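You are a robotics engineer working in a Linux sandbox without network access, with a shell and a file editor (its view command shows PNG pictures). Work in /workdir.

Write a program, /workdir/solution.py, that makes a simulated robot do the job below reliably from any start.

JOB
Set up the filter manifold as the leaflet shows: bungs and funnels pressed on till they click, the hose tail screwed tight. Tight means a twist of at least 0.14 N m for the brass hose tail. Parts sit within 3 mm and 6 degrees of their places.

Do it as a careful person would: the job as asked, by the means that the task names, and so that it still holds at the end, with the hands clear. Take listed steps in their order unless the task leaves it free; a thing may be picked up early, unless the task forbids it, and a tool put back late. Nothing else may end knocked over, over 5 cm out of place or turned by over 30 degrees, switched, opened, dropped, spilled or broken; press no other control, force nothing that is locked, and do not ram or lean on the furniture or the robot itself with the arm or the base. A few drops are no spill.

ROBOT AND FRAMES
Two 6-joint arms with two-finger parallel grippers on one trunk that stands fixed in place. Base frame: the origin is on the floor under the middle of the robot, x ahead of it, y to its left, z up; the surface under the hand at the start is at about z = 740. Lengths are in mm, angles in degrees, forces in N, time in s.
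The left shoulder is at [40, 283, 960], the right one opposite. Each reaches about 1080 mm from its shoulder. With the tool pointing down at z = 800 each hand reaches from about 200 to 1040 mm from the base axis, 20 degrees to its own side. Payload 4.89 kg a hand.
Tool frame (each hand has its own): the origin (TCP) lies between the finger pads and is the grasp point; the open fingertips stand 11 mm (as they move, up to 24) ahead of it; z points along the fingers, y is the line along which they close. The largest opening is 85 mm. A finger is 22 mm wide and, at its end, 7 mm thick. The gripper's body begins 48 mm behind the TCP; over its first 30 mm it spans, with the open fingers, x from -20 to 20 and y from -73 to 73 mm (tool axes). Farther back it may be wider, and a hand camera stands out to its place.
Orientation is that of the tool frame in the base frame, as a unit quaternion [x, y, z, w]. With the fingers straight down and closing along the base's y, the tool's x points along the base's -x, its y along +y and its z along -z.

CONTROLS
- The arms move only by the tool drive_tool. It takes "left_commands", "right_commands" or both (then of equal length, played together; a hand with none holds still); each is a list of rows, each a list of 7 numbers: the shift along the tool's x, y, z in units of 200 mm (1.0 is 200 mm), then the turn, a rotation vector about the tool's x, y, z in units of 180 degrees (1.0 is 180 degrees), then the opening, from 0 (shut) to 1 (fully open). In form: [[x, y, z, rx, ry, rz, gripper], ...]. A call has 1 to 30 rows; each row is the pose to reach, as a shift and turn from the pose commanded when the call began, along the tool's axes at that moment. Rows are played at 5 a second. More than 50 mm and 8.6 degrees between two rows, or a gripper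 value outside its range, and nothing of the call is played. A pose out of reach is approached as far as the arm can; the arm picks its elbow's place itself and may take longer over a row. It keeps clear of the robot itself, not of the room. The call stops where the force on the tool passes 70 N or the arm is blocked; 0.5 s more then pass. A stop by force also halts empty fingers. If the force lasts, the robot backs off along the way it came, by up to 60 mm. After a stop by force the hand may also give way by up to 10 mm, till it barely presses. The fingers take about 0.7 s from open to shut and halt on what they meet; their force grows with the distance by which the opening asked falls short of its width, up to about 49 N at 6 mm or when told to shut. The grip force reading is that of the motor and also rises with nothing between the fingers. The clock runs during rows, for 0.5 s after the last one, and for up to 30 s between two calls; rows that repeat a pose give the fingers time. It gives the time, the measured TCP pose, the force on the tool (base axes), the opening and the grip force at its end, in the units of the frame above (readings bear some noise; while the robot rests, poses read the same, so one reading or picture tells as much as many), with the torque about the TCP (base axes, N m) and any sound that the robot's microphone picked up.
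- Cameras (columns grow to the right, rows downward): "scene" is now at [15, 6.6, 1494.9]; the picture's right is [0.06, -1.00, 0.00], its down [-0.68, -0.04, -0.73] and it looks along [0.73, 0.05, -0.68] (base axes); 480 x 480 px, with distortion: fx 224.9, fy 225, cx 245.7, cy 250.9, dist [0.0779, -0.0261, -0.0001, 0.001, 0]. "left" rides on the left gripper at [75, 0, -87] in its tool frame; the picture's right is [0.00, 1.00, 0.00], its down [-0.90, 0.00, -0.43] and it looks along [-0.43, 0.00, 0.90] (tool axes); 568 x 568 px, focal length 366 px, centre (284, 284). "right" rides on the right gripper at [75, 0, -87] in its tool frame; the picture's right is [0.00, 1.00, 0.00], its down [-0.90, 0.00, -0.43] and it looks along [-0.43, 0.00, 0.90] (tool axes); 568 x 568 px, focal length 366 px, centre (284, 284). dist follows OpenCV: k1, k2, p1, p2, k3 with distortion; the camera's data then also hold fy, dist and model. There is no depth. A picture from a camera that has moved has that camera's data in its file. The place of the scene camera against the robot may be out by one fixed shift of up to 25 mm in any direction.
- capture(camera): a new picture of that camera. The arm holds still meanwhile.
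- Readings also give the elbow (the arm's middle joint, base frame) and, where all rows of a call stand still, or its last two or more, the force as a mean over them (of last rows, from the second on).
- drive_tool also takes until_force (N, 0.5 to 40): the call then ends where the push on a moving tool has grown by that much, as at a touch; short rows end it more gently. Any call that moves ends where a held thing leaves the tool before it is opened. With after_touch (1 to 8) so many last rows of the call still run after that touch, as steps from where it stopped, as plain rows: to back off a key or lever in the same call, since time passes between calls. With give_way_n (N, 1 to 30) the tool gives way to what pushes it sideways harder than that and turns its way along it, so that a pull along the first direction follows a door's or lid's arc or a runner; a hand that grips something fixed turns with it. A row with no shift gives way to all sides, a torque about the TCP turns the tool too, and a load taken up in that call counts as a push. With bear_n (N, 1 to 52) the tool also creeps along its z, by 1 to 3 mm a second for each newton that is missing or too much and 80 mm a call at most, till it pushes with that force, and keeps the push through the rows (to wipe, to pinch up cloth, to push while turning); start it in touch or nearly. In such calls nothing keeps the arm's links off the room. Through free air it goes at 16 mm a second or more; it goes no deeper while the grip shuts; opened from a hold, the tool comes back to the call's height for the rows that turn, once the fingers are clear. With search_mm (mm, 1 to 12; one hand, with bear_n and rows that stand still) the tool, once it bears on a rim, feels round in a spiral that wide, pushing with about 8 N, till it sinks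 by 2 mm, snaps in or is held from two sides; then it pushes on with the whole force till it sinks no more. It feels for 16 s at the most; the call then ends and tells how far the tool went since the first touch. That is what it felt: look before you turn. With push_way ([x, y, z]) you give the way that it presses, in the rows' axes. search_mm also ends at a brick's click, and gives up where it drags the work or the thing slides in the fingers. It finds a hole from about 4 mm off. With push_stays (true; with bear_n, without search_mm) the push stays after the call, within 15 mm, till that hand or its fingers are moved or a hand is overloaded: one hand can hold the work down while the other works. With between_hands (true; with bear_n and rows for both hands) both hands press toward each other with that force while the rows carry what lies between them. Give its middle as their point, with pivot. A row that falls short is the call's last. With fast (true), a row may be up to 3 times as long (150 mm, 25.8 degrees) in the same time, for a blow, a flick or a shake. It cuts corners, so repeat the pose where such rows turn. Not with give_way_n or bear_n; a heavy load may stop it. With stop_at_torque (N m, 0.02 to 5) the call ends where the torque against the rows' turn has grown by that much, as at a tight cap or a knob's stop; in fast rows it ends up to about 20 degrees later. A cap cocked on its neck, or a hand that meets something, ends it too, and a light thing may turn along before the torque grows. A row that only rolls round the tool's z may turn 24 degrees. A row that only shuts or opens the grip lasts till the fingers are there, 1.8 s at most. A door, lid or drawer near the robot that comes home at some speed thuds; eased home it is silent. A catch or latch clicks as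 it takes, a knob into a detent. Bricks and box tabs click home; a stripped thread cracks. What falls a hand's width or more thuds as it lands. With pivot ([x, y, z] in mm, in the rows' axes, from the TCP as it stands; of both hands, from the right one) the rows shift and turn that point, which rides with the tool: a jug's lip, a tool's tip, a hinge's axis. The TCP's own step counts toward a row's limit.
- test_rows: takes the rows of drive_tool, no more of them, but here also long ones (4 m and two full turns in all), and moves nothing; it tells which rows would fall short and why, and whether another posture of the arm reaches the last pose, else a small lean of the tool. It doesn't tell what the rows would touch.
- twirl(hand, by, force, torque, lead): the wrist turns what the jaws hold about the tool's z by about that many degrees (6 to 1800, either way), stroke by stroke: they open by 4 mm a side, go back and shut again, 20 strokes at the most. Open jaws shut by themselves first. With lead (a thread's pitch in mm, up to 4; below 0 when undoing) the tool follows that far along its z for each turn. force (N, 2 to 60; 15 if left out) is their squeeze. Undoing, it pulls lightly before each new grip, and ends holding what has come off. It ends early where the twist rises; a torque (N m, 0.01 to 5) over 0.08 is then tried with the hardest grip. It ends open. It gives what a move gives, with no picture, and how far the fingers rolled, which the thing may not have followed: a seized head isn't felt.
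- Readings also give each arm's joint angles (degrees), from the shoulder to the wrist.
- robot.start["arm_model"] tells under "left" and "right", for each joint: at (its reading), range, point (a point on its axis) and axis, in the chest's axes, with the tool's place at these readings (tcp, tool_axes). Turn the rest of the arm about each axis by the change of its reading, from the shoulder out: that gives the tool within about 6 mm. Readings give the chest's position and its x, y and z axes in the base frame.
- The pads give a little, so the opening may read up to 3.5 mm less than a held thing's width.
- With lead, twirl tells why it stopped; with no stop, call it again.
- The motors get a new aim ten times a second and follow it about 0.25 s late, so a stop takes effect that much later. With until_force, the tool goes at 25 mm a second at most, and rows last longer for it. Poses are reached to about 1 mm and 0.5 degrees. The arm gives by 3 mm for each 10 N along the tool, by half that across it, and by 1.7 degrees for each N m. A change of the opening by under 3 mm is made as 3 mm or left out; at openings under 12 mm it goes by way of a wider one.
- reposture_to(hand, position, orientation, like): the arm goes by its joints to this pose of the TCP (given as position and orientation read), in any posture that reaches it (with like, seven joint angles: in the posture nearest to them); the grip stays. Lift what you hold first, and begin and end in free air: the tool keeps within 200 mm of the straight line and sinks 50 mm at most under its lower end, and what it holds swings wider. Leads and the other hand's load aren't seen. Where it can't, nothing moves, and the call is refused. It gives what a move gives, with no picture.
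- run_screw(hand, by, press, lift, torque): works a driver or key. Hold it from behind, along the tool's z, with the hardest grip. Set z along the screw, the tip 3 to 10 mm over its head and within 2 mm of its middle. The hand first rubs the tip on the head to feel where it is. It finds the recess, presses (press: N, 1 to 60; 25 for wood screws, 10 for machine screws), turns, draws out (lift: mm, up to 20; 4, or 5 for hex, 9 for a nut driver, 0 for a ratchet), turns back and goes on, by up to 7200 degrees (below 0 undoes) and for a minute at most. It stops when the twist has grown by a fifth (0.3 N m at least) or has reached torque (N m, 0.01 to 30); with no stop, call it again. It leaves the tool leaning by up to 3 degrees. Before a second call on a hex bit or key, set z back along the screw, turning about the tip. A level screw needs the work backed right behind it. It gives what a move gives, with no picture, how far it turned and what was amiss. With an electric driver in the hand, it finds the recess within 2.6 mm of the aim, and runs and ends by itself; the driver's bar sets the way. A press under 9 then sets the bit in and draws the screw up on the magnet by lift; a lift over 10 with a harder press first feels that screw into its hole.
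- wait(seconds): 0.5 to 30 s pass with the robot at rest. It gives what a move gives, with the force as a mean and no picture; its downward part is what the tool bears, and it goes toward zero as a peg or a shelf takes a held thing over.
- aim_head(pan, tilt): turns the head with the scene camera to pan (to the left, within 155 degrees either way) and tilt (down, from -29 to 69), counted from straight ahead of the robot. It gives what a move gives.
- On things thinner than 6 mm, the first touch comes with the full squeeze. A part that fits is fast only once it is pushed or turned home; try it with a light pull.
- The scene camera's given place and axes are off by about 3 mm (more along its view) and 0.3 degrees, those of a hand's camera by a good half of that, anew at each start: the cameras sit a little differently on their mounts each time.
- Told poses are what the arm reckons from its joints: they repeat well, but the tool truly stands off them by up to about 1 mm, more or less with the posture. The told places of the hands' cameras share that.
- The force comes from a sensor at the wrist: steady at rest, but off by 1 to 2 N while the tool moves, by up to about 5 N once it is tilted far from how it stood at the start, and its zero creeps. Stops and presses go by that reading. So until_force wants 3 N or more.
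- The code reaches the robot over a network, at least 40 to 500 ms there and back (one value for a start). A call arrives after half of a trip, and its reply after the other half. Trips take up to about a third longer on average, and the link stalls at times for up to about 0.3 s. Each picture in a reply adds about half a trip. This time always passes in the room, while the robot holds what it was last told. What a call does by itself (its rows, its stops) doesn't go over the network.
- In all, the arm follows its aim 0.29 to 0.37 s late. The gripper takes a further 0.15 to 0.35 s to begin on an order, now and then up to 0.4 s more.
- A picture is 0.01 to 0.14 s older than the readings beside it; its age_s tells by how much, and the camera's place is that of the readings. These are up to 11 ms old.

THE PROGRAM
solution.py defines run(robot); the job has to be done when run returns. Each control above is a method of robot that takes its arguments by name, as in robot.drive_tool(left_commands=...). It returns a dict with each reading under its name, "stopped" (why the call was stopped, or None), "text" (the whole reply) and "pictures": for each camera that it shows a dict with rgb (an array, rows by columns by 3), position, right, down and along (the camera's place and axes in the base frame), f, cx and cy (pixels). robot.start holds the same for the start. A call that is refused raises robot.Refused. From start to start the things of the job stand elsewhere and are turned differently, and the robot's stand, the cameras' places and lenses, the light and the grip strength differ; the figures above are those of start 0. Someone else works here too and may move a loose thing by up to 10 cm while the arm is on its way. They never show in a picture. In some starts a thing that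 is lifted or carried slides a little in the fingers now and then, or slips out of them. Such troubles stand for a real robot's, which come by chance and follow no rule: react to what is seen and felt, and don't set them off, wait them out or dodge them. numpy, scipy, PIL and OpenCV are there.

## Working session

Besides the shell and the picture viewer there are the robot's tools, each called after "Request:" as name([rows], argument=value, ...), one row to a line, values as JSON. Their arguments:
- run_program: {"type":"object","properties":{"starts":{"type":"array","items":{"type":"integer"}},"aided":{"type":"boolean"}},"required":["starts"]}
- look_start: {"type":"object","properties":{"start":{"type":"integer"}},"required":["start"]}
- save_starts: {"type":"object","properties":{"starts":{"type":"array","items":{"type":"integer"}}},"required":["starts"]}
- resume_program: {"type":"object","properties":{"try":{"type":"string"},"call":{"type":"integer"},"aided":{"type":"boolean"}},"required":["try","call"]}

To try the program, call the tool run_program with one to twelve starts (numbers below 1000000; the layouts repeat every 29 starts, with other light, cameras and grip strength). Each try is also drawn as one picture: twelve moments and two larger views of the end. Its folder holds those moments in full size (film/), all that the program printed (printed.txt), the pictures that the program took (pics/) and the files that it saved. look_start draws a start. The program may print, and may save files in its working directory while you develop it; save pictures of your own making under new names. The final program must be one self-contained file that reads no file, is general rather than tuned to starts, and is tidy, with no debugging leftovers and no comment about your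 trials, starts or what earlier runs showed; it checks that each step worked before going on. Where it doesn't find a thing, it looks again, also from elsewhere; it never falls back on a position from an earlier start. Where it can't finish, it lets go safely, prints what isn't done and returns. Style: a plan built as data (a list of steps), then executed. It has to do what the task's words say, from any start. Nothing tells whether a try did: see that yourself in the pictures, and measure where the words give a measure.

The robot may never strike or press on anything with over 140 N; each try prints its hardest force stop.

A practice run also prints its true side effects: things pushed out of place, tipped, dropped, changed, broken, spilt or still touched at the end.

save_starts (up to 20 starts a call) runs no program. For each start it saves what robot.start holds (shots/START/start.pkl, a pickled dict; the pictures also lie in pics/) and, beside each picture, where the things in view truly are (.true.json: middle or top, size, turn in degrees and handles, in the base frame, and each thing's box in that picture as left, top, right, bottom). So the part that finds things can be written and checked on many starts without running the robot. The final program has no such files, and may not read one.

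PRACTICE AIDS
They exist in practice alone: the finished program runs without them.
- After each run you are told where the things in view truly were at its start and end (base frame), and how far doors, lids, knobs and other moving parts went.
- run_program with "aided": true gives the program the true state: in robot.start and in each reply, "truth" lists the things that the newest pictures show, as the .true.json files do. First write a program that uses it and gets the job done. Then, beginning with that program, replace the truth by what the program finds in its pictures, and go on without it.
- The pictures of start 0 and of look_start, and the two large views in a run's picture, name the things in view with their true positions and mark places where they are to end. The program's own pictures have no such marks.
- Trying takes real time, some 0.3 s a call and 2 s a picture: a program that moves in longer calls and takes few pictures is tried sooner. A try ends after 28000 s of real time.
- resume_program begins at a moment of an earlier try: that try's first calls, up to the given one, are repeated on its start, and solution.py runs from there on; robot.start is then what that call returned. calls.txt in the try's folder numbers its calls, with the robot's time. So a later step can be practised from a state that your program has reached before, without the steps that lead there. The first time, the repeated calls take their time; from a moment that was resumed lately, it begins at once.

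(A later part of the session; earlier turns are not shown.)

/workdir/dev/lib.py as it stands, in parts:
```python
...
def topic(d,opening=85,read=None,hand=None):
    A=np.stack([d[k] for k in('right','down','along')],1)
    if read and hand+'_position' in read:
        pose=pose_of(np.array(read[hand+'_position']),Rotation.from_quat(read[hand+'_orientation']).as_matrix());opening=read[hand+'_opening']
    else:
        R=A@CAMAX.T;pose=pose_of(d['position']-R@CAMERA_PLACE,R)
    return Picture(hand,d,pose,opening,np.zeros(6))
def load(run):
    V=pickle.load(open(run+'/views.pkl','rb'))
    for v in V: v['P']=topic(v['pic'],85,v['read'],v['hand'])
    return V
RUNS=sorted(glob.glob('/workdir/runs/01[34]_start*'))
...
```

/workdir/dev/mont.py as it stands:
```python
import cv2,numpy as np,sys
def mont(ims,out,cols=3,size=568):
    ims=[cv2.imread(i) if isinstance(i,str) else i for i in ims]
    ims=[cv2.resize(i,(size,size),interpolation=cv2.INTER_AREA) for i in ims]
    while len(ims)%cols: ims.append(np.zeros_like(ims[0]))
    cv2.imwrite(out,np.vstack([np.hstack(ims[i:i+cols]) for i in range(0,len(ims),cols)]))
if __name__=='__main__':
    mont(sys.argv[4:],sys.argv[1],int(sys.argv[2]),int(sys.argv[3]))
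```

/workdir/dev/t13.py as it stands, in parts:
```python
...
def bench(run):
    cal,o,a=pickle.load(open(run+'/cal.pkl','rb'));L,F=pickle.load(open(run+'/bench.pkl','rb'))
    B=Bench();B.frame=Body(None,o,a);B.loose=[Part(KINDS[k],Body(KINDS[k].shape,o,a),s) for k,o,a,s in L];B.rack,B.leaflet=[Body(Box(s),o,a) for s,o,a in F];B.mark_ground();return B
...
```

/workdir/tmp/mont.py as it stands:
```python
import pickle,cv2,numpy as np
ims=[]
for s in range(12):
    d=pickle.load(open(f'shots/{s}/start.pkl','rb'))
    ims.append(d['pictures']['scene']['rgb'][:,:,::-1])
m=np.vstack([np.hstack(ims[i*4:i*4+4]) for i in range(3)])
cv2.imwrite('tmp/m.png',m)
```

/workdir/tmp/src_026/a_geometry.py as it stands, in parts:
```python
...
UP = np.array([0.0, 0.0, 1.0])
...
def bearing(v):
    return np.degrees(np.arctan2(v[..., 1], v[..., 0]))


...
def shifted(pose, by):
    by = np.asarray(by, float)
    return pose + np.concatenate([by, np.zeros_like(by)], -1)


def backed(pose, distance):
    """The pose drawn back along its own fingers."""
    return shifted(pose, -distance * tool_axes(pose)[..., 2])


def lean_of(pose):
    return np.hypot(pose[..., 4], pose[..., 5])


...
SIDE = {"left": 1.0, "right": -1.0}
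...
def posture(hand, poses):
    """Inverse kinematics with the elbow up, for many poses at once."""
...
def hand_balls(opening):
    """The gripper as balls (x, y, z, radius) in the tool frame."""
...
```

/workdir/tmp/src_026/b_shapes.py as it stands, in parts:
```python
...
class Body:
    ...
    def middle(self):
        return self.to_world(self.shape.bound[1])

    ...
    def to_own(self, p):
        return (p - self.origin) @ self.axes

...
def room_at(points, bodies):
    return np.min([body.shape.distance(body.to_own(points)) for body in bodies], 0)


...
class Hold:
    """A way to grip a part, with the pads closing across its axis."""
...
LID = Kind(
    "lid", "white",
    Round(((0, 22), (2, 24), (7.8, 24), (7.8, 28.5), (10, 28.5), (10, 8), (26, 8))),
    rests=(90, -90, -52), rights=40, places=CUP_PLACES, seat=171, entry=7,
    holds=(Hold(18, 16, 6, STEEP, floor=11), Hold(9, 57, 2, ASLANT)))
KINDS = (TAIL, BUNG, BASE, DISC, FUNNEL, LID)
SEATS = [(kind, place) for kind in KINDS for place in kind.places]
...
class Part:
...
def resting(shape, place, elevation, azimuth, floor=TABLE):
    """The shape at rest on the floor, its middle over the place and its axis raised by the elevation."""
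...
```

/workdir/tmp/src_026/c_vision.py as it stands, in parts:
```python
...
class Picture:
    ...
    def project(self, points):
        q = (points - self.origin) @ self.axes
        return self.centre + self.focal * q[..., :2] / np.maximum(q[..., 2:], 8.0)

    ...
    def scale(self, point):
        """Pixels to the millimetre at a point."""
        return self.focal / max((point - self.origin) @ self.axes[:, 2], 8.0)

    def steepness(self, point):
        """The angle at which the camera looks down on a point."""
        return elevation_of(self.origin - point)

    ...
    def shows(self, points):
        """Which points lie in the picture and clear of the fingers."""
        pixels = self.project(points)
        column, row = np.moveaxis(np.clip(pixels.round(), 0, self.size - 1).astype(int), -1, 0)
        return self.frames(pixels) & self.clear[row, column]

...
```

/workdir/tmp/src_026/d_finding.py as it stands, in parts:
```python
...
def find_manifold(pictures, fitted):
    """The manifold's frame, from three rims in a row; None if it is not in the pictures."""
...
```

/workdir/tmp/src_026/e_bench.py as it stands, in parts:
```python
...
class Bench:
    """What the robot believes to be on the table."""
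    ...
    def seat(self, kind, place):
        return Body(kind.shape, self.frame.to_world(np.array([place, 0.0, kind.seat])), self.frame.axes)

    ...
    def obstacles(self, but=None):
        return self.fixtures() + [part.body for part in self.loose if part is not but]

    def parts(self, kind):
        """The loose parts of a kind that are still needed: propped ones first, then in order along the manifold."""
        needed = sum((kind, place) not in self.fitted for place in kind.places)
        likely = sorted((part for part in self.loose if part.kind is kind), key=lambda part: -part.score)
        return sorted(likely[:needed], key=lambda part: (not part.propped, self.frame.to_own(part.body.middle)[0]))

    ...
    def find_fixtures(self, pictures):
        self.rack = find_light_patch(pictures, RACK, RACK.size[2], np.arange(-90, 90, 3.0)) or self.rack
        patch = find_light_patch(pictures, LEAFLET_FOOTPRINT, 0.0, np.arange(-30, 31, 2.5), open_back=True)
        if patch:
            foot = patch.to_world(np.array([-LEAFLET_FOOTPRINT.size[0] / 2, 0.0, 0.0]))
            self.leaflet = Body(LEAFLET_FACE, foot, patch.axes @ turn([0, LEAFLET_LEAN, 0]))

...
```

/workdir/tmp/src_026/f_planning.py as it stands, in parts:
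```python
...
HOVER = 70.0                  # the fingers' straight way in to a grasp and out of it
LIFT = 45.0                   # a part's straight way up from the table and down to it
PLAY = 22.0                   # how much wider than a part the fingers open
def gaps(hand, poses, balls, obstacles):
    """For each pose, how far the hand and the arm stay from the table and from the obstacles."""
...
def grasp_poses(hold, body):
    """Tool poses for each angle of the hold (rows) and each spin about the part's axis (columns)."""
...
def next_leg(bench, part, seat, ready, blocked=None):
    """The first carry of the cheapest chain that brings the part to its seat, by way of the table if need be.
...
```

```bash
cd /workdir && cat src/e_bench.py src/g_arm.py; cat dev/lib.py; cat dev/t28.py
```

```text
# ---------------------------------------------------------------- what is on the table

COLOURED = 0.35               # the share of a part that has to show its colour


def showing(picture, kind, body, others):
    """The share of a part that the picture would show, and how much of that has the part's colour."""
    corners = np.vstack(body.shape.hulls())[::3]
    points = body.to_world(corners - 1.5 * unit(corners * [1, 1, 0]) + 0.05 * (body.shape.length - 2 * corners) * UP)
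    shown = picture.shows(points)
    for other in others:
        if shown.any():
            shown &= ~other.hides(points, picture.origin)
    columns, rows = picture.project(points[shown]).round().astype(int).T
    return shown.mean(), picture.colours[kind.colour][rows, columns].sum() / max(shown.sum(), 1)


def sits(body, seat):
    """Whether a part that is seen as this body is on its seat."""
    x, y, z = body.middle - seat.middle
    return np.hypot(x, y) < 2.8 and abs(z) < 4.0 and angle_between(body.axis, seat.axis) < 6.0


class Bench:
    """What the robot believes to be on the table."""

    def __init__(self):
        self.frame = self.rack = self.leaflet = None
        self.loose = []
        self.fitted = []
        self.ground = None

    def seat(self, kind, place):
        return Body(kind.shape, self.frame.to_world(np.array([place, 0.0, kind.seat])), self.frame.axes)

    def assembly(self):
        return manifold_bodies(self.frame, self.fitted) if self.frame else []

    def fixtures(self):
        return self.assembly() + [body for body in (self.rack, self.leaflet) if body]

    def obstacles(self, but=None):
        return self.fixtures() + [part.body for part in self.loose if part is not but]

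    def parts(self, kind):
        """The loose parts of a kind that are still needed: propped ones first, then in order along the manifold."""
        needed = sum((kind, place) not in self.fitted for place in kind.places)
        likely = sorted((part for part in self.loose if part.kind is kind), key=lambda part: -part.score)
        return sorted(likely[:needed], key=lambda part: (not part.propped, self.frame.to_own(part.body.middle)[0]))

    def missing(self, kind):
        return len(self.parts(kind)) + sum(done is kind for done, _ in self.fitted) < len(kind.places)

    def find_fixtures(self, pictures):
        self.rack = find_light_patch(pictures, RACK, RACK.size[2], np.arange(-90, 90, 3.0)) or self.rack
        patch = find_light_patch(pictures, LEAFLET_FOOTPRINT, 0.0, np.arange(-30, 31, 2.5), open_back=True)
        if patch:
            foot = patch.to_world(np.array([-LEAFLET_FOOTPRINT.size[0] / 2, 0.0, 0.0]))
            self.leaflet = Body(LEAFLET_FACE, foot, patch.axes @ turn([0, LEAFLET_LEAN, 0]))

    def confirm(self, picture, part, held=()):
        """Fits a loose part to the picture; tells whether it is there."""
        others = [*self.obstacles(part), *held]
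        if part.propped:
            body, support = best_fit(picture, [part.body], loose_freedoms, others)
        else:
            body, support = refine(picture, part.kind, part.body, others, 5.0)
        if support > 0.3 and showing(picture, part.kind, body, others)[1] > COLOURED:
            part.body, part.detail = right_way_up(picture, part.kind, body, others), picture.scale(body.middle)
            if part.body is not body:
                part.propped = part.doubtful = True
            return True
        flat = picture.steepness(part.body.middle) < FLAT_VIEW
        return flat and showing(picture, part.kind, part.body, others)[1] > COLOURED

    def settle(self, pictures, part):
        """Takes note of how a part lies that may lean on something; tells whether it is there."""
        kind, others = part.kind, self.obstacles(part)
        rating, body = find_pose(pictures, part.body, others)
        for picture in pictures:
            body = right_way_up(picture, kind, body, others)
        coloured = max(showing(picture, kind, body, others)[1] for picture in pictures)
        if rating < (0.25 if kind.colour == "white" else 0.1) or coloured < COLOURED:
            return False
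        rests = [resting(kind.shape, body.middle, elevation, bearing(body.axis)) for elevation in kind.rests]
        rests += [resting(kind.shape, body.middle, 90, 0, TABLE + RACK_SEAT)] * (kind is DISC)
        rests = [rest for rest in rests
                 if abs(rest.middle - body.middle)[2] < 2.5 and angle_between(rest.axis, body.axis) < 10]
        part.body, part.propped, part.doubtful = [*rests, body][0], not rests, False
        part.score, part.detail = max(part.score, rating + 0.4), pictures[0].scale(body.middle)
        return True

    def neighbours(self, part, reach):
        """The other loose parts within reach of this one, the nearest first."""
        room = {other: room_at(part.body.corners, [other.body]).min() for other in self.loose if other is not part}
        return sorted((other for other in room if room[other] < reach), key=room.get)

    def covered(self, part):
        """Whether another loose part would be lifted with this one."""
        others = [other.body for other in self.neighbours(part, 10)]
        return any(sunk(part.body.moved(lift * UP), others) > 1 for lift in range(9, 46, 3))

    def absorb(self, picture, held=()):
        """Brings the list of loose parts in line with a picture, as far as it shows them well."""
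        for part in list(self.loose):
            middle = part.body.middle
            if (picture.scale(middle) > 0.8 * min(part.detail, 1.5) and picture.steepness(middle) > FLAT_VIEW
                    and showing(picture, part.kind, part.body, [*self.obstacles(part), *held])[0] > 0.7
                    and not self.confirm(picture, part, held)):
                self.loose.remove(part)
        solid = [*self.assembly(), *held]
        for new in spot(picture, solid + [part.body for part in self.loose], self.rack):
            if (new.score > 0.6 and picture.steepness(new.body.middle) > FLAT_VIEW
                    and showing(picture, new.kind, new.body, solid)[0] > 0.8):
                rivals = [part for part in self.loose if np.linalg.norm(part.body.middle - new.body.middle) < 30]
                if all(new.score > rival.score for rival in rivals):
                    self.loose = [part for part in self.loose if part not in rivals] + [new]

    def track_manifold(self, picture, held=()):
        """Fits the manifold, with what is on it, to the picture; tells whether it is there."""
        others = [*held, *(part.body for part in self.loose)]
        free = freedoms(np.diag([3.0, 3.0, 0.5]), [0.7 * UP])
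        found = fit([picture], self.assembly(), free, others, 6.0, self.frame.origin + CUP_RIM * UP)
        found.change[2] = 0.0
        if found.support > 0.3:
            self.frame = found.applied(self.frame)
        return found.support > 0.3

    def find_seat(self, picture, kind, place, held):
        """Where a part has to go, judged by the pieces that will carry it."""
        seat, assembly = self.seat(kind, place), self.assembly()
        under = [body for body in assembly if np.linalg.norm(body.middle - seat.origin) < 34]
        found = fit([picture], under, on_table(1.0), [*held, *(body for body in assembly if body not in under)], 2.5)
        return found.applied(seat)

    def examine(self, picture, kind, place):
        """The part as it sits on its seat or sticks askew over it; None if the picture shows none there."""
        seat = self.seat(kind, place)
        others = [body for body in self.assembly() if np.linalg.norm(body.middle - seat.middle) > 1]
        tilts = [np.zeros(3)] + [tilt * heading(way) for tilt in (12, 26) for way in np.arange(0.0, 360.0, 60.0)]
        guesses = [seat] + [seat.moved(min(0.6 * kind.entry, 7) * UP, turn(tilt), seat.origin) for tilt in tilts]
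        body, support = best_fit(picture, spins(guesses), loose_freedoms, others)
        there = support > 0.4 and showing(picture, kind, body, others)[1] > COLOURED
        return right_way_up(picture, kind, body, others) if there else None

    def mark_ground(self):
        """Notes the part of the table that is known to be bare between the things on it."""
        places = [part.body.middle[:2] for kind in KINDS for part in self.parts(kind)] + [self.frame.origin[:2]]
        self.ground = cv2.convexHull(np.array(places, np.float32))

    def inland(self, places):
        return np.array([cv2.pointPolygonTest(self.ground, place[:2].tolist(), True) for place in places])

    def hazard(self, places):
        """How bad it would be if a part fell at each place: off the known table, or on or against a fixture."""
        room = room_at(places * [1, 1, 0] + (TABLE + 20) * UP, self.fixtures())
        return np.clip(1 - self.inland(places) / 50, 0, 8) + 6 * np.clip(1.3 - room / 55, 0, 1)

    def free_places(self, body, goal, obstacles):
        """Places with room to set the body down on its way to the goal, the handiest first."""
        places = plan_grid(TABLE + 25, 25.0).reshape(-1, 3)
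        places = places[self.inland(places) > 10]
        room = room_at(places, obstacles)
        detour = sum(np.linalg.norm(places - end.middle, axis=1) for end in (body, goal))
        chosen = []
        for i in np.argsort(detour + 0.5 * places[:, 0] - 6 * np.minimum(room, 90)):
            if room[i] > body.shape.bound[0] + 18 and all(np.linalg.norm(places[i] - p) > 70 for p in chosen):
                chosen.append(places[i])
        return chosen


# ---------------------------------------------------------------- driving an arm

def give(pose, force):
    """How far the commanded pose must lie beyond the tool for it to push with this force."""
    along = tool_axes(pose)[:, 2]
    return 0.3 * force + 0.17 * along * (along @ force)


class Arm:
    """One arm with its gripper and camera; aim is the pose last commanded, from which rows count."""

    def __init__(self, robot, hand):
        self.robot, self.hand = robot, hand
        self.mount = np.zeros(6)
        self.zero = np.zeros(3)
        self.clicked = False
        self.hold = self.load = None
        self.read(robot.start)
        self.aim, self.asked = self.pose, min(self.opening, OPEN)

    def call(self, control, **arguments):
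        try:
            reply = getattr(self.robot, control)(**arguments)
        except self.robot.Refused as refusal:
            raise Trouble(f"the robot refused to {control}: {refusal}") from refusal
        self.clicked |= "snap" in str(reply.get("heard"))
        return reply

    def read(self, reply):
        axes = Rotation.from_quat(reply[self.hand + "_orientation"]).as_matrix()
        self.pose = pose_of(np.array(reply[self.hand + "_position"], float), axes)
        self.opening, self.grip = reply[self.hand + "_opening"], reply[self.hand + "_grasp_force"]
        self.force = np.array(reply[self.hand + "_wrist_force"], float) - self.zero
        self.stopped = reply.get("stopped")

    def tare(self):
        self.zero, self.force = self.zero + self.force, np.zeros(3)

    def held(self):
        return [] if self.load is None else [self.load.from_tool(self.pose)]

    def balls(self):
        balls = hand_balls(max(self.opening, self.asked))
        if self.load is None:
            return balls
        points = self.load.corners[::3]
        return np.vstack([balls, np.c_[points, np.ones(len(points))]])

    def picture(self):
        data = self.call("capture", camera=self.hand)["pictures"][self.hand]
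        return Picture(self.hand, data, self.pose, self.opening, self.mount)

    def play(self, poses, **options):
        """Plays the poses as rows; tells whether they ran to their end."""
        for first in range(0, len(poses), 22):
            some, axes = np.array(poses[first:first + 22]), tool_axes(self.aim)
            turns = Rotation.from_matrix(axes.T @ tool_axes(some)).as_rotvec(degrees=True)
            rows = np.c_[(some[:, :3] - self.aim[:3]) @ axes / 200, turns / 180, [self.asked / OPEN] * len(some)]
            self.read(self.call("drive_tool", **{self.hand + "_commands": rows.tolist()}, **options))
            self.aim = self.pose if self.stopped else some[-1]
            if self.load and (self.opening < 0.6 * self.hold.width or self.grip < 1.5
                              or "left the tool" in str(self.stopped)):
                self.load = None
                raise Trouble("the part has left the fingers")
            if self.stopped:
                return False
        return True

    def follow(self, corners, **options):
        """Goes straight from corner to corner through free air; tells whether nothing stopped it."""
        poses = []
        for start, goal in zip([self.aim, *corners], corners):
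            poses += [*poses[-1:], *between(self.hand, start, goal, 32.0 if self.load else 45.0, 7.5)]
        if not self.play(poses, **options):
            return False
        error = self.pose - self.aim
        error[3] = wrap(error[3])
        self.aim = self.aim + error * (1.0 if np.abs(error).max() > 1.5 else 0.5)
        return np.abs(error).max() < 8

    def move(self, *corners, **options):
        if not self.follow(corners, **options):
            raise Trouble(f"the {self.hand} arm was held up on its way")

    def feel(self, corners, force):
        """Goes slowly from corner to corner until it touches something; tells whether it did."""
        self.tare()
        return not self.play(np.vstack([between(self.hand, start, goal, 5.0, 2.0)
                                        for start, goal in zip([self.aim, *corners], corners)]), until_force=force)

    def lower(self, pose, height, past, force):
        """Comes straight down on a pose, feeling its way from that height over it to a little past it."""
        self.move(shifted(pose, (height + 10) * UP), shifted(pose, (height + 2) * UP))
        self.aim = self.pose
        return self.feel([shifted(pose, height * UP), shifted(pose, -past * UP)], force)

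    def set_opening(self, opening):
        self.asked = min(opening, OPEN)
        if not self.play([self.aim] * 3):
            self.play([self.aim] * 3)

    def withdraw(self):
        """Lets go and backs off along the fingers."""
        width = max(self.opening, self.hold.width) if self.load else self.opening
        self.load = None
        self.set_opening(width + PLAY)
        self.follow([backed(self.aim, HOVER)])

    def relax(self):
        """Takes the push off the tool without lifting it."""
        for _ in range(3):
            if np.linalg.norm(self.force) > 4:
                goal = shifted(self.aim, 0.9 * give(self.pose, self.force))
                self.play(between(self.hand, self.aim, goal, 20.0, 5.0))

    def push(self, forces):
        """Presses straight down, harder and harder, until something clicks or the tool sinks in."""
        floor = self.pose[2] - 4.0
        for force in forces:
            for _ in range(2):
                if not self.clicked and self.force[2] < force - 4 and self.pose[2] > floor:
                    goal = shifted(self.aim, give(self.pose, self.force * [0.7, 0.7, 1.0] - force * UP))
                    self.play([*between(self.hand, self.aim, goal, 3.0, 2.0), goal])
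        self.relax()

    def bear(self, force, **options):
        """Creeps straight down until it pushes with that force."""
        self.play([self.aim] * 5, bear_n=force, push_way=(-UP @ tool_axes(self.aim)).tolist(), **options)
        self.aim = shifted(self.pose, -give(self.pose, self.force))

    def twirl(self, by, **options):
        self.load = None
        self.read(self.call("twirl", hand=self.hand, by=by, **options))
        self.aim, self.asked = self.pose, min(self.opening, OPEN)

    def note_load(self, picture, body):
        """Takes the part that rested as this body to be held now, where the picture shows it."""
        load = body.in_tool(self.pose)
        body = load.moved(load.to_world(self.hold.height * UP) * [0, -1, 0]).from_tool(self.pose)
        free = freedoms(np.diag([1.5, 1.5, 0.4]), 0.5 * np.eye(3))
        self.load = fit([picture], [body], free, search=3.0).applied(body).in_tool(self.pose)

    def watch_load(self, picture):
        """Follows the held part, should it have slid or swung in the fingers; tells whether it was made out."""
        x, y, z = tool_axes(self.pose).T
        body, down = self.held()[0], unit(y * y[2] - UP)
        pivot = body.to_world(self.hold.height * UP)
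        free = freedoms([4 * down, 2 * np.cross(y, down), 0.8 * y], [4 * y, x, z])
        for slides, most in (((0, 7), 26), ((0, 6, 12), 91)):
            guesses = [body.moved(slide * down, turn(swing * y), pivot)
                       for slide in slides for swing in sorted(range(-most, most + 1, 13), key=abs)]
            seen, support = best_fit(picture, guesses, lambda guess: free, (), 6.0)
            if support > 0.4:
                break
        shift, ray = seen.middle - body.middle, unit(body.middle - picture.origin)
        if support > 0.33 and (np.linalg.norm(shift - 0.75 * ray * (shift @ ray)) > 1.0
                               or angle_between(seen.axis, body.axis) > 2.5):
            self.load = seen.in_tool(self.pose)
        return support > 0.33
import sys,pickle,glob,time,os
import numpy as np
np.set_printoptions(suppress=True,linewidth=200,precision=2)
SRC=''.join(open(f).read() for f in sorted(glob.glob('/workdir/src/*.py')))
exec(compile(SRC,'SRC','exec'))
sys.path.insert(0,'/workdir/dev')
from mont import mont
CAMAX=np.array([[0,1,0],[-.9035,0,-.4285],[-.4285,0,.9035]]).T
def topic(d,opening=85,read=None,hand=None):
    A=np.stack([d[k] for k in('right','down','along')],1)
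    if read and hand+'_position' in read:
        pose=pose_of(np.array(read[hand+'_position']),Rotation.from_quat(read[hand+'_orientation']).as_matrix());opening=read[hand+'_opening']
    else:
        R=A@CAMAX.T;pose=pose_of(d['position']-R@CAMERA_PLACE,R)
    return Picture(hand,d,pose,opening,np.zeros(6))
def load(run):
    V=pickle.load(open(run+'/views.pkl','rb'))
    for v in V: v['P']=topic(v['pic'],85,v['read'],v['hand'])
    return V
RUNS=sorted(glob.glob('/workdir/runs/01[34]_start*'))
def alltruth(V):
    T={}
    for v in V:
        for t in v['truth'] or []: T[(t['name'],tuple(np.round(np.array(t['centre'])/8)))]=t
    L=[]
    for t in T.values():
        if not any(u['name']==t['name'] and np.linalg.norm(np.subtract(u['centre'],t['centre']))<5 for u in L): L.append(t)
    return L
KN={'brass':TAIL,'bung':BUNG,'base':BASE,'disc':DISC,'amber':FUNNEL,'lid':LID}
def tbody(t):
    k=[v for n,v in KN.items() if n in t['name']]
    if not k:
        R=turn(t['yaw']*UP);return None,Body(None,np.array([*t['centre'][:2],TABLE])-R[:,0]*17.3,R)
    k=k[0]
    if t['tilt']>45: return k,resting(k.shape,t['centre'],90-t['tilt'],t['yaw']+(180 if k is FUNNEL else -90))
    return k,Body(k.shape,np.array(t['centre'])-UP*k.shape.length/2)
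def draw(P,bodies,others=(),z=1,col=(0,255,0),im=None):
    if im is None: im=cv2.resize(P.rgb[:,:,::-1],None,fx=z,fy=z,interpolation=cv2.INTER_CUBIC)
    if bodies:
        for p in visible_edges(P,bodies,others)[1]:
            x,y=((p+.5)*z-.5).round().astype(int);cv2.circle(im,(x,y),0 if z<3 else 1,col,-1)
    return im
def crop(P,im,body,z,half=None):
    c=(P.project(body.middle)+.5)*z;h=int(half or body.shape.bound[0]*P.scale(body.middle)*z*1.3)
    return cv2.getRectSubPix(im,(2*h,2*h),(float(c[0]),float(c[1])))
def loadcal(run):
    V=load(run);cal,o,a=pickle.load(open(run+'/cal.pkl','rb'))
    for v in V: v['P'].remount(cal[v['hand']])
    return V,Body(None,o,a)
def tryload(run):
    run=run if run.startswith('/') else glob.glob('/workdir/runs/%s*'%run)[0]
    M=pickle.load(open(run+'/pics.pkl','rb'));F=[f for f in sorted(glob.glob(run+'/pics/*.png'),key=lambda f:int(os.path.basename(f).split('_')[0])) if not os.path.basename(f).startswith('000')]
    for m,f in zip(M,F[-len(M):]): m['file']=f
    return M
def pic(m):
    return Picture(m['hand'],{**m['data'],'rgb':cv2.imread(m['file'])[:,:,::-1]},m['pose'],m['opening'],m['mount'])
def benchof(m):
    B=Bench();B.frame=m['frame'] and Body(None,*m['frame']);B.loose=[Part(KINDS[k],Body(KINDS[k].shape,o,a)) for k,o,a in m['loose']];F=[Body(Box(s),o,a) for s,o,a in m['fixtures']]+[None,None]
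    B.fitted=[(KINDS[k],p) for k,p in m['fitted']];B.rack,B.leaflet=F[:2];return B
def heldof(m): return [Body(KINDS[m['load'][0]].shape,*m['load'][1:]).from_tool(m['pose'])] if m['load'] else []
from lib import *
from t13 import bench
import multiprocessing as mp
def one(run):
    B=bench(run);rng=np.random.default_rng(int(run[-2:]));out=[]
    for kind in KINDS:
        for e in kind.rests:
            if e==90 or (len(sys.argv)>1 and kind.name.split()[-1] not in sys.argv[1:]): continue
            place=kind.places[rng.integers(len(kind.places))];seat=B.seat(kind,place)
            for _ in range(200):
                b=resting(kind.shape,seat.origin+rng.normal(size=3)*110,e,rng.uniform(0,360));pts=b.to_world(np.vstack(b.shape.hulls()))
                if min(o.shape.distance(o.to_own(pts)).min() for o in B.obstacles())>1 and cv2.pointPolygonTest(B.ground,b.middle[:2].tolist(),True)>-20: break
            room=min(o.shape.distance(o.to_own(pts)).min() for o in B.obstacles())
            part=Part(kind,b);s='';t=time.time()
            for n in range(6):
                B.loose.append(part);leg=next_leg(B,part,seat,'right');B.loose.remove(part)
                if not leg: s+='NONE';break
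                s+='%d:%d/%d '%(kind.holds.index(leg.hold),lean_of(leg.pick),lean_of(leg.put))
                if leg.final: break
                g=elevation_of(leg.goal.axis);s+='(%.0f) '%g
                part=Part(kind,leg.goal if min(abs(g-r) for r in kind.rests)<1 else resting(kind.shape,leg.goal.origin,68 if kind is DISC else 90,bearing(leg.goal.axis)))
            out.append((kind.name,e,s+' r%.0f %.0fs'%(room,time.time()-t)))
        for p in kind.places: B.loose.remove(B.parts(kind)[0]);B.fitted.append((kind,p))
    return out
if __name__=='__main__':
    with mp.Pool(2) as P: R=sum(P.map(one,RUNS[:10]),[])
    for key in sorted({r[:2] for r in R}): print(key,[r[2] for r in R if r[:2]==key])
```

```bash
cd /workdir && cat src/a_geometry.py; tail -90 runs/026_start130/calls.txt | cut -c1-220; ls runs/026_start130/film
```

```text
"""Sets up the filter manifold: hose tail, bungs, bases, support discs, funnels and lids.

Lengths are in mm, angles in degrees, forces in N. A tool pose is the 6-vector
(x, y, z, yaw, lean to x, lean to y); the leans are zero with the fingers straight down.
"""
from contextlib import suppress
from dataclasses import dataclass, field
from functools import cached_property
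from itertools import product

import cv2
import numpy as np
from scipy.sparse.csgraph import dijkstra
from scipy.spatial.transform import Rotation

TABLE = 740.0
UP = np.array([0.0, 0.0, 1.0])


class Trouble(Exception):
    """A step did not work out and may be tried again."""


class NoWay(Trouble):
    """A motion cannot be planned; nothing has moved."""


class GivingUp(Exception):
    """A step cannot be done."""


# ---------------------------------------------------------------- geometry

def unit(v):
    return v / np.maximum(np.linalg.norm(v, axis=-1, keepdims=True), 1e-9)


def wrap(angle):
    return (angle + 180.0) % 360.0 - 180.0


def heading(angle):
    angle = np.radians(angle)
    return np.stack([np.cos(angle), np.sin(angle), np.zeros_like(angle)], -1)


def bearing(v):
    return np.degrees(np.arctan2(v[..., 1], v[..., 0]))


def angle_between(a, b):
    return np.degrees(np.arccos(np.clip(np.sum(a * b, -1), -1, 1)))


def elevation_of(v):
    return 90.0 - angle_between(unit(v), UP)


def turn(rotation_vector):
    return Rotation.from_rotvec(rotation_vector, degrees=True).as_matrix()


def cross_axes(axis):
    """Two unit vectors square to an axis; the first one is level."""
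    first = np.cross(UP, axis) if abs(axis[2]) < 0.999 else np.cross(axis, [1.0, 0.0, 0.0])
    first = unit(first)
    return first, np.cross(axis, first)


def tool_axes(pose):
    """Rotation matrices (columns: the tool's x, y, z) of one pose or many."""
    pose = np.asarray(pose, float)
    flat = pose.reshape(-1, 6)
    ahead = heading(flat[:, 3])
    upright = np.stack([-ahead, np.cross(UP, ahead), np.broadcast_to(-UP, ahead.shape)], -1)
    return (turn(flat[:, [5, 4, 3]] * [1, -1, 0]) @ upright).reshape(pose.shape[:-1] + (3, 3))


def pose_of(position, axes):
    flat = axes.reshape(-1, 3, 3)
    lean = heading(bearing(flat[:, :, 2])) * angle_between(flat[:, :, 2], -UP)[:, None]
    upright = turn(np.cross(UP, lean)) @ flat
    angles = np.c_[bearing(-upright[:, :, 0]), lean[:, :2]].reshape(axes.shape[:-2] + (3,))
    return np.concatenate([np.broadcast_to(position, angles.shape), angles], -1)


def shifted(pose, by):
    by = np.asarray(by, float)
    return pose + np.concatenate([by, np.zeros_like(by)], -1)


def backed(pose, distance):
    """The pose drawn back along its own fingers."""
    return shifted(pose, -distance * tool_axes(pose)[..., 2])


def lean_of(pose):
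    return np.hypot(pose[..., 4], pose[..., 5])


# ---------------------------------------------------------------- the arms

SIDE = {"left": 1.0, "right": -1.0}
UPPER_ARM, FOREARM, WRIST_OFFSET, WRIST_LINK, HAND_LENGTH = 425.0, 392.0, 133.5, 100.0, 242.0
CAMERA_PLACE = np.array([75.0, 0.0, -87.0])
OPEN = 85.0


def shoulder(hand):
    return np.array([60.0, 420.0 * SIDE[hand], 960.0])


def posture(hand, poses):
    """Inverse kinematics with the elbow up, for many poses at once."""
    axes = tool_axes(poses)
    x, z = axes[..., 0], axes[..., 2]
    wrist = poses[..., :3] - HAND_LENGTH * z
    out = wrist - shoulder(hand)
    radius = np.maximum(np.hypot(out[..., 0], out[..., 1]), WRIST_OFFSET + 1)
    swing = bearing(out) + SIDE[hand] * np.degrees(np.arcsin(WRIST_OFFSET / radius))
    ahead = heading(swing)
    across = np.cross(UP, ahead)
    link = unit(np.cross(z, across))
    knuckle = wrist - WRIST_LINK * link
    run = np.sum((knuckle - shoulder(hand)) * ahead, -1)
    rise = knuckle[..., 2] - shoulder(hand)[2]
    span = np.hypot(run, rise)
    lift = np.arctan2(rise, run) + np.arccos(
        np.clip((span ** 2 + UPPER_ARM ** 2 - FOREARM ** 2) / (2 * span * UPPER_ARM), -1, 1))
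    elbow = shoulder(hand) + UPPER_ARM * (ahead * np.cos(lift)[..., None] + UP * np.sin(lift)[..., None])
    roll = np.degrees(np.arctan2(np.sum(np.cross(x, -link) * z, -1), np.sum(-link * x, -1)))
    spare = np.minimum.reduce([UPPER_ARM + FOREARM - 3.0 - span, run - 230.0, 3.0 * (171.0 - np.abs(roll)),
                               200.0 * (0.85 - np.abs(np.sum(z * across, -1)))])
    return dict(spare=spare, swing=swing, roll=roll, wrist=wrist, knuckle=knuckle, elbow=elbow,
                outward=SIDE[hand] * across, axes=axes)


def fingertip(opening):
    """How far the fingertips stand ahead of the TCP."""
    return np.interp(opening, [16, 29, 41, 52, 65, 75, 85], [24.2, 23.4, 22.1, 20.3, 17.4, 14.5, 11.0])


def hand_balls(opening):
    """The gripper as balls (x, y, z, radius) in the tool frame."""
    tip, half = fingertip(opening), opening / 2
    knee = np.array([np.interp(opening, [0, 85], [54, 66]), np.interp(opening, [0, 85], [-62, -86])])
    heel = np.array([half + 21.0, tip - 50.0])
    balls = [(81, 0, -98, 21), (58, 0, -112, 9), (-42, 0, -101, 26), (0, 0, -78, 30), (0, 0, -120, 40),
             (0, 0, -160, 40), (0, 0, -205, 40), (0, 0, -265, 46)]
    for s in (-1, 1):
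        balls += [(x, s * (half + 3.7), tip - 3.5, 3.9) for x in (-7.5, 0, 7.5)]
        balls += [(x, s * (half + 7.0), tip - back, 7.0) for x in (-4.5, 4.5) for back in (13, 23, 33)]
        for share in (0.0, 0.5, 1.0):
            y, z = heel + share * (knee - heel)
            balls += [(x, s * y, z, 11.5) for x in (-8, 8)]
        balls.append((0, s * 30.0, -80, 20))
    return np.array(balls, float)


def hand_bars(opening):
    """The gripper as its camera sees it: bars (from (y, z), to (y, z), thickness, width) in the tool frame."""
    tip, half = fingertip(opening), opening / 2
    knee = (np.interp(opening, [0, 85], [56, 68]), np.interp(opening, [0, 85], [-62, -88]))
    finger = [((half + 3.8, tip - 38), (half + 3.8, tip + 0.3), 8.4, 22.6),
              ((half + 10, tip - 40), (half + 10, tip - 6), 9, 15),
              ((half + 1, tip - 48), (half + 31, tip - 45), 17, 27),
              ((13, -81), (half + 9, tip - 43), 15, 39), (knee, (half + 25, tip - 46), 15, 24)]
    return [((-30, -70), (30, -70), 44, 26)] + [((s * a[0], a[1]), (s * b[0], b[1]), thickness, width)
                                                for s in (-1, 1) for a, b, thickness, width in finger]
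702 1489.0 s drive_tool
703 1489.2 s capture
704 1495.0 s drive_tool
705 1500.0 s drive_tool
706 1500.2 s capture
707 1507.0 s drive_tool
708 1509.7 s drive_tool
709 1510.0 s capture
710 1512.9 s drive_tool
711 1513.2 s capture
712 1515.2 s drive_tool
713 1515.5 s capture
714 1518.4 s drive_tool
715 1518.7 s capture
716 1522.2 s drive_tool
717 1526.2 s drive_tool
718 1526.5 s capture
719 1528.7 s drive_tool
720 1529.0 s capture
721 1532.4 s drive_tool
722 1532.7 s capture
723 1534.6 s drive_tool
724 1534.8 s capture
725 1542.2 s drive_tool
726 1543.6 s drive_tool
727 1545.0 s drive_tool
728 1545.3 s capture
729 1550.3 s drive_tool
730 1554.4 s drive_tool
731 1554.7 s capture
732 1557.9 s drive_tool
733 1558.2 s capture
734 1560.8 s drive_tool
735 1561.2 s capture
736 1567.7 s drive_tool
737 1572.0 s drive_tool
738 1572.3 s capture
739 1578.3 s drive_tool
740 1581.0 s drive_tool
741 1581.3 s capture
742 1583.5 s drive_tool
743 1583.8 s capture
744 1585.9 s drive_tool
745 1586.2 s capture
746 1588.2 s drive_tool
747 1588.5 s capture
748 1592.0 s drive_tool
749 1596.1 s drive_tool
750 1596.4 s capture
751 1599.3 s drive_tool
752 1599.5 s capture
753 1602.1 s drive_tool
754 1602.4 s capture
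755 1605.1 s drive_tool
756 1605.3 s capture
757 1611.8 s drive_tool
758 1613.2 s drive_tool
759 1614.6 s drive_tool
760 1614.9 s capture
761 1619.4 s drive_tool
762 1624.4 s drive_tool
763 1624.7 s capture
764 1627.1 s drive_tool
765 1627.4 s capture
766 1630.0 s drive_tool
767 1630.2 s capture
768 1636.7 s drive_tool
769 1641.7 s drive_tool
770 1642.0 s capture
771 1647.8 s drive_tool
772 1651.2 s drive_tool
773 1651.5 s capture
774 1653.7 s drive_tool
775 1654.0 s capture
776 1656.1 s drive_tool
777 1656.4 s capture
778 1659.3 s drive_tool
779 1659.6 s capture
780 1663.2 s drive_tool
781 1667.2 s drive_tool
782 1667.5 s capture
783 1670.4 s drive_tool
784 1670.7 s capture
785 1674.0 s drive_tool
786 1674.3 s capture
787 1677.1 s drive_tool
788 1677.4 s capture
789 1683.8 s drive_tool
790 1685.1 s drive_tool
791 1690.3 s drive_tool
00_0s.png
01_38s.png
02_90s.png
03_134s.png
04_269s.png
05_374s.png
06_584s.png
07_807s.png
08_1058s.png
09_1240s.png
10_1452s.png
11_1690s.png
```

```bash
cd /workdir/dev && cat > t50.py <<'E'
from lib import *
import json
run='/workdir/runs/026_start130'
F=sorted(glob.glob(run+'/pics/*.json'),key=lambda f:int(os.path.basename(f).split('_')[0]))
def P(f):
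    d=json.load(open(f));h='left' if 'left' in f else 'right'
    return d,h
print(json.load(open(F[-1])))
E
python3 t50.py; ls /workdir/runs/026_start130/pics | wc -l
```

```text
{'position': [656.9, -20.7, 1167.7], 'right': [-0.0018, 1.0, 0.0048], 'down': [0.9828, 0.0009, 0.1847], 'along': [0.1847, 0.0051, -0.9827], 'f': 366.5, 'cx': 284.0, 'cy': 284.0, 'age_s': 0.04}
562
```

```bash
cd /workdir/dev && cat > t50.py <<'E'
from lib import *
import json
run='/workdir/runs/026_start130'
F=sorted(glob.glob(run+'/pics/*.json'),key=lambda f:int(os.path.basename(f).split('_')[0]))
def P(f):
    d=json.load(open(f));h='left' if 'left' in f else 'right'
    d={k:np.array(v) if isinstance(v,list) else v for k,v in d.items()}
    d['rgb']=cv2.imread(f[:-5]+'.png')[:,:,::-1]
    return topic(d,85,None,h)
if __name__=='__main__':
    tgt=np.array([998,-11,753.]);ims=[]
    for f in F[-40:]:
        if 'scene' in f: continue
        p=P(f)
        if p.shows(tgt[None])[0] and p.scale(tgt)>0.7:
            print(f,p.scale(tgt),p.steepness(tgt))
            c=p.project(tgt);h=int(90*p.scale(tgt))
            ims.append(cv2.resize(cv2.getRectSubPix(p.rgb[:,:,::-1].astype(np.uint8).copy(),(2*h,2*h),(float(c[0]),float(c[1]))),(330,330),interpolation=cv2.INTER_CUBIC))
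    ims=ims[-8:]
    while len(ims)%4: ims.append(ims[0]*0)
    cv2.imwrite('/workdir/tmp/v.png',np.vstack([np.hstack(ims[i:i+4]) for i in range(0,len(ims),4)]))
E
python3 t50.py
```

```text
/workdir/runs/026_start130/pics/747_right.json 0.7786651609782397 50.72273993855248
/workdir/runs/026_start130/pics/751_right.json 0.8377998657737175 49.052656572702254
/workdir/runs/026_start130/pics/754_left.json 0.8299298472641494 54.39362936736589
/workdir/runs/026_start130/pics/756_left.json 0.8422934162784361 58.60214047613333
/workdir/runs/026_start130/pics/758_left.json 0.8838744522058455 59.19384098214587
/workdir/runs/026_start130/pics/761_right.json 1.0644460666234614 47.04136580966676
/workdir/runs/026_start130/pics/768_left.json 0.7716405324054388 48.47711686551652
/workdir/runs/026_start130/pics/776_right.json 0.775450814096405 47.14254696584384
/workdir/runs/026_start130/pics/778_right.json 0.8031416534791099 56.329831512317135
/workdir/runs/026_start130/pics/780_right.json 0.7762606159993349 50.725326614932165
/workdir/runs/026_start130/pics/784_right.json 0.8414216568480909 49.09027914896084
/workdir/runs/026_start130/pics/787_left.json 0.8306987829095545 54.391022065530514
/workdir/runs/026_start130/pics/789_left.json 0.840515864375736 58.459366651389885
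/workdir/runs/026_start130/pics/791_left.json 0.8842890096797916 59.05687600077496
/workdir/runs/026_start130/pics/794_right.json 1.0718326446065276 46.626429640658856
/workdir/runs/026_start130/pics/801_left.json 0.7722812192628387 48.41881243937046
/workdir/runs/026_start130/pics/808_right.json 0.7724301979699606 47.20299787419188
/workdir/runs/026_start130/pics/810_right.json 0.802086062805943 56.27840281910618
/workdir/runs/026_start130/pics/812_right.json 0.7776405820341642 50.62470111888723
/workdir/runs/026_start130/pics/817_right.json 0.8410439547011201 48.972194985665006
/workdir/runs/026_start130/pics/820_left.json 0.8303942512519693 54.265061635803
/workdir/runs/026_start130/pics/822_left.json 0.8407507121605863 58.5435601800167
/workdir/runs/026_start130/pics/824_left.json 0.8837317854499844 59.037495244457716
/workdir/runs/026_start130/pics/827_right.json 1.0718267202745748 46.61101397111434
/workdir/runs/026_start130/pics/834_left.json 0.7760450457623069 48.44608084574394
/workdir/runs/026_start130/pics/841_right.json 0.7730788342342427 47.30249944151688
/workdir/runs/026_start130/pics/843_right.json 0.8035200712517313 56.156668999487195
/workdir/runs/026_start130/pics/845_right.json 0.7788322034812077 50.55057917150675
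```

View /workdir/tmp/v.png

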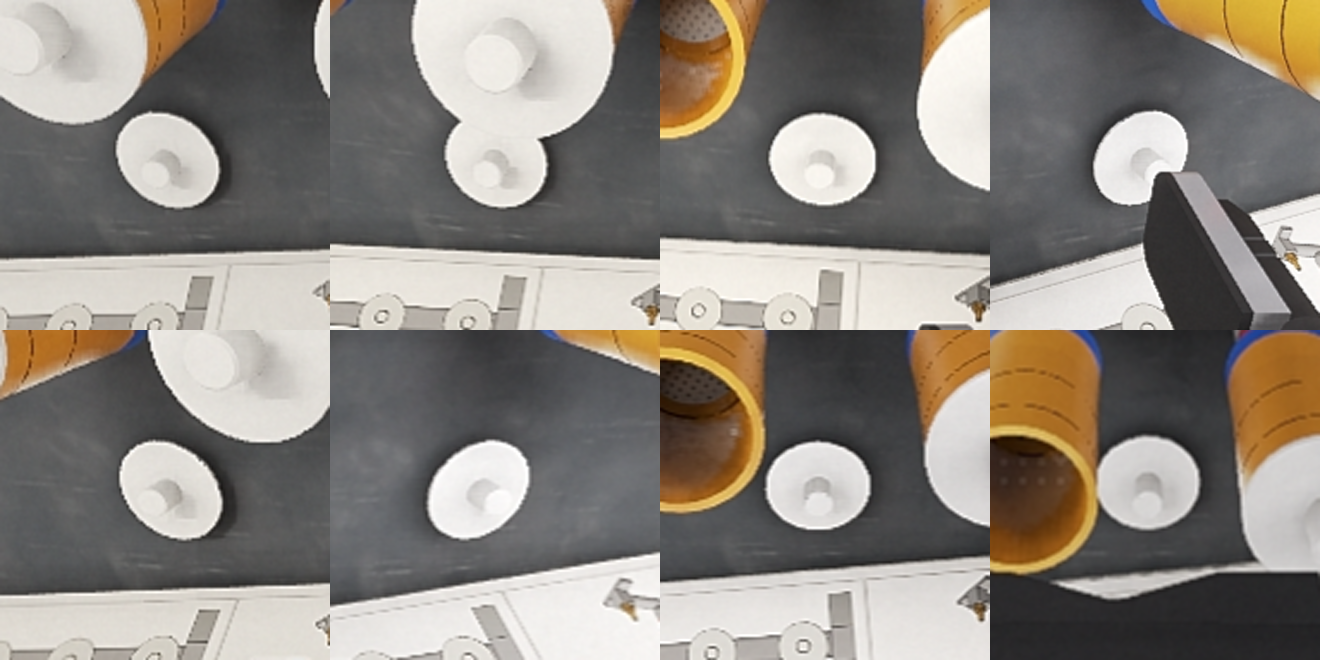

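```bash
cd /workdir/dev && cat > t51.py <<'E'
from lib import *
from t50 import F,P
def scene():
    pics=[P(f) for f in F[-12:] if 'scene' not in f]
    B=Bench();B.fitted=SEATS[:-1]
    B.frame=find_manifold(pics,B.fitted);B.find_fixtures(pics)
    B.ground=cv2.convexHull(np.array([[560,-330],[560,400],[900,400],[900,-330]],np.float32))
    return B
if __name__=='__main__':
    B=scene();print(B.frame.origin,bearing(B.frame.axes[:,0]),B.leaflet.origin,bearing(B.leaflet.axes[:,0]),B.rack.origin)
    pickle.dump((B.frame.origin,B.frame.axes,B.leaflet.origin,B.leaflet.axes,B.rack.origin,B.rack.axes),open('/workdir/tmp/s130.pkl','wb'))
    body=resting(LID.shape,[998,-11],90,0)
    for hand in SIDE:
        for hold in LID.holds+(Hold(20,16,4,(-50,-45,-40,40,45,50),floor=11),):
            poses=grasp_poses(hold,body);fl=poses.reshape(-1,6)
            sp=posture(hand,np.stack([fl,backed(fl,HOVER),shifted(fl,LIFT*UP)]))['spare'].min(0)
            checks=[(fl,hold.width),(shifted(fl,LIFT*UP),hold.width)]+[(backed(fl,w),hold.width+PLAY) for w in (0,HOVER/2,HOVER)]
            floor,gap=np.min([gaps(hand,at,hand_balls(o),B.obstacles()) for at,o in checks],0)
            ok=(lean_of(fl)<53)&(floor>1.8)
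            m=np.where(ok,np.minimum(sp-4,gap-3.5),-999);i=np.argsort(-m)[:4]
            print(hand,hold.height,hold.angles[:2],'reach',(ok&(sp>4)).sum(),'free',(ok&(gap>3.5)).sum())
            for j in i: print('   ',fl[j],sp[j].round(1),gap[j].round(1),floor[j].round(1))
E
python3 t51.py
```

```text
[872.59  44.73 740.  ] -91.94536883428594 [1061.36   15.72  740.  ] 5.000000000000001 [844. 296. 740.]
left 18 (-35, -30) reach 16 free 303
    [989.01  -9.41 777.58 -10.    24.62  -4.34] -11.4 -14.0 11.8
    [992.38  -1.27 777.46 120.    15.   -25.98] -11.3 -14.8 11.9
    [992.38  -1.27 777.46 -60.    15.   -25.98] -11.3 -14.8 11.9
    [991.01  -5.13 777.58 140.    19.15 -16.07] -10.6 -15.6 11.8
left 9 (-40, 40) reach 0 free 0
    [986.95 -11.   762.16  -0.    40.     0.  ] 15.7 -25.1 1.4
    [987.12 -12.92 762.16  10.    39.39   6.95] 2.2 -41.6 1.4
    [987.62 -14.78 762.16  20.    37.59  13.68] -14.6 -50.3 1.4
    [988.43 -16.52 762.16  30.    34.64  20.  ] -34.1 -45.8 1.4
left 20 (-50, -45) reach 44 free 18
    [994.9    6.58 774.98 -80.     8.68 -49.24] -15.4 -23.2 12.0
    [994.9    6.58 774.98 100.     8.68 -49.24] -15.4 -23.2 12.0
    [984.06 -11.   776.61 180.    40.    -0.  ] 19.4 -24.2 12.0
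    [984.06 -11.   776.61  -0.    40.     0.  ] 19.4 -24.2 12.0
right 18 (-35, -30) reach 24 free 331
    [991.01 -16.87 777.58  40.    19.15  16.07] -2.1 -2.0 11.8
    [986.77 -11.   777.46 180.    30.    -0.  ] 7.6 -5.8 11.9
    [986.77 -11.   777.46  -0.    30.     0.  ] 7.6 -5.8 11.9
    [ 992.38  -20.73  777.46 -120.     15.     25.98] -3.7 -6.0 11.9
right 9 (-40, 40) reach 0 free 0
    [986.95 -11.   762.16  -0.    40.     0.  ] 26.0 -25.1 1.4
    [987.12 -12.92 762.16  10.    39.39   6.95] 35.3 -41.6 1.4
    [987.62 -14.78 762.16  20.    37.59  13.68] 40.3 -50.3 1.4
    [988.43 -16.52 762.16  30.    34.64  20.  ] 40.8 -45.8 1.4
right 20 (-50, -45) reach 50 free 44
    [991.89 -27.78 774.98  70.    17.1   46.98] 14.0 7.8 12.0
    [ 991.89  -27.78  774.98 -110.     17.1    46.98] 14.0 7.8 12.0
    [ 992.57  -25.93  775.89 -110.     15.39   42.29] 8.8 7.5 12.0
    [992.57 -25.93 775.89  70.    15.39  42.29] 8.8 7.5 12.0
```

```bash
cd /workdir/dev && cat t13.py | head -30; nproc; cat > t52.py <<'E'
"""How often a part that lands around the manifold has no grip."""
from lib import *
from t13 import bench
import multiprocessing as mp
def one(run):
    B=bench(run);rng=np.random.default_rng(int(run[-2:]));out=[]
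    for kind in KINDS:
        for p in kind.places[:-1]: B.loose.remove(B.parts(kind)[0]);B.fitted.append((kind,p))
        B.loose.remove(B.parts(kind)[0])
        for e in kind.rests:
            if len(sys.argv)>1 and kind.name.split()[-1] not in sys.argv[1:]: continue
            for rep in range(3):
                place=kind.places[-1];seat=B.seat(kind,place)
                for _ in range(2000):
                    b=resting(kind.shape,B.frame.origin+rng.uniform(-1,1,size=3)*[190,200,0],e,rng.uniform(0,360));pts=b.corners
                    if room_at(pts,B.obstacles()).min()>1 and B.leaflet.to_own(pts)[:,0].max()<-3 and b.middle[0]>B.frame.origin[0]-40: break
                part=Part(kind,b);B.loose.append(part);leg=next_leg(B,part,seat,'right');B.loose.remove(part)
                out.append((kind.name,e,bool(leg),run[-2:],b.origin,b.axes,b.middle,B.frame.to_own(b.middle),room_at(pts,B.obstacles()).min()))
        B.fitted.append((kind,kind.places[-1]))
    return out
if __name__=='__main__':
    with mp.Pool(2) as P: R=sum(P.map(one,RUNS[:12]),[])
    pickle.dump(R,open('/workdir/tmp/t52.pkl','wb'))
    for key in sorted({r[:2] for r in R}):
        S=[r for r in R if r[:2]==key]
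        print(key,sum(r[2] for r in S),'of',len(S),' '.join('(%.0f|%.0f r%.0f)'%(r[6][0],r[7][1],r[8]) for r in S if not r[2]))
E
time python3 t52.py
```

```text
from lib import *
import multiprocessing as mp
def bench(run):
    cal,o,a=pickle.load(open(run+'/cal.pkl','rb'));L,F=pickle.load(open(run+'/bench.pkl','rb'))
    B=Bench();B.frame=Body(None,o,a);B.loose=[Part(KINDS[k],Body(KINDS[k].shape,o,a),s) for k,o,a,s in L];B.rack,B.leaflet=[Body(Box(s),o,a) for s,o,a in F];B.mark_ground();return B
def one(run):
    B=bench(run);out=[];t=time.time();cur={h:np.array([380,640*SIDE[h],1080,0,0,0.]) for h in SIDE};ST=[]
    for kind in KINDS:
        for place in kind.places:
            s=kind.name[:2].upper()+':'
            try:
                for n in range(6):
                    part=B.parts(kind)[0];leg=next_leg(B,part,B.seat(kind,place),'right');h=leg.hand
                    s+='%s%d/%d '%(h[0],lean_of(leg.pick),lean_of(leg.put))
                    route(h,cur[h],backed(leg.pick,70),hand_balls(leg.hold.width+22),B.obstacles())
                    B.loose.remove(part);load=part.body.in_tool(leg.pick);pts=load.to_world(np.vstack(load.shape.hulls())[::3])
                    balls=np.vstack([hand_balls(leg.hold.width),np.c_[pts,np.ones(len(pts))]]);a=shifted(leg.pick,45*UP);row=[leg.final]
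                    for g in (None,B.ground):
                        t0=time.time();r=route(h,a,shifted(leg.put,(kind.entry+22 if leg.final else 45)*UP),balls,B.obstacles(),g);t0=time.time()-t0
                        ps=np.vstack([between(h,p,q,32,7.5) for p,q in zip([a,*r],r)]);fl,gp=gaps(h,ps,balls,B.obstacles())
                        row+=[len(ps),(fl>80).sum(),gp[:-1].min() if len(gp)>1 else 40,len(r),t0]
                    ST.append(row)
                    cur[h]=backed(leg.put,70)
                    if leg.final: break
                    e=elevation_of(leg.goal.axis);s+='(%.0f) '%e if e<89 else '';B.loose.append(Part(kind,leg.goal if min(abs(e-r) for r in kind.rests)<1 else resting(kind.shape,leg.goal.origin,90,0)))
            except Exception as e: s+='!!'+repr(e)+str(part.body.middle.round());B.loose=[p for p in B.loose if p is not part]
            B.fitted.append((kind,place));out.append(s)
    return run[-8:]+' %.0fs '%(time.time()-t)+''.join(out),ST
if __name__=='__main__':
  ST=[]
2
Still running in the background as job /tmp/bash_jobs.1000/835dffb64e37 (pid 9426).
```

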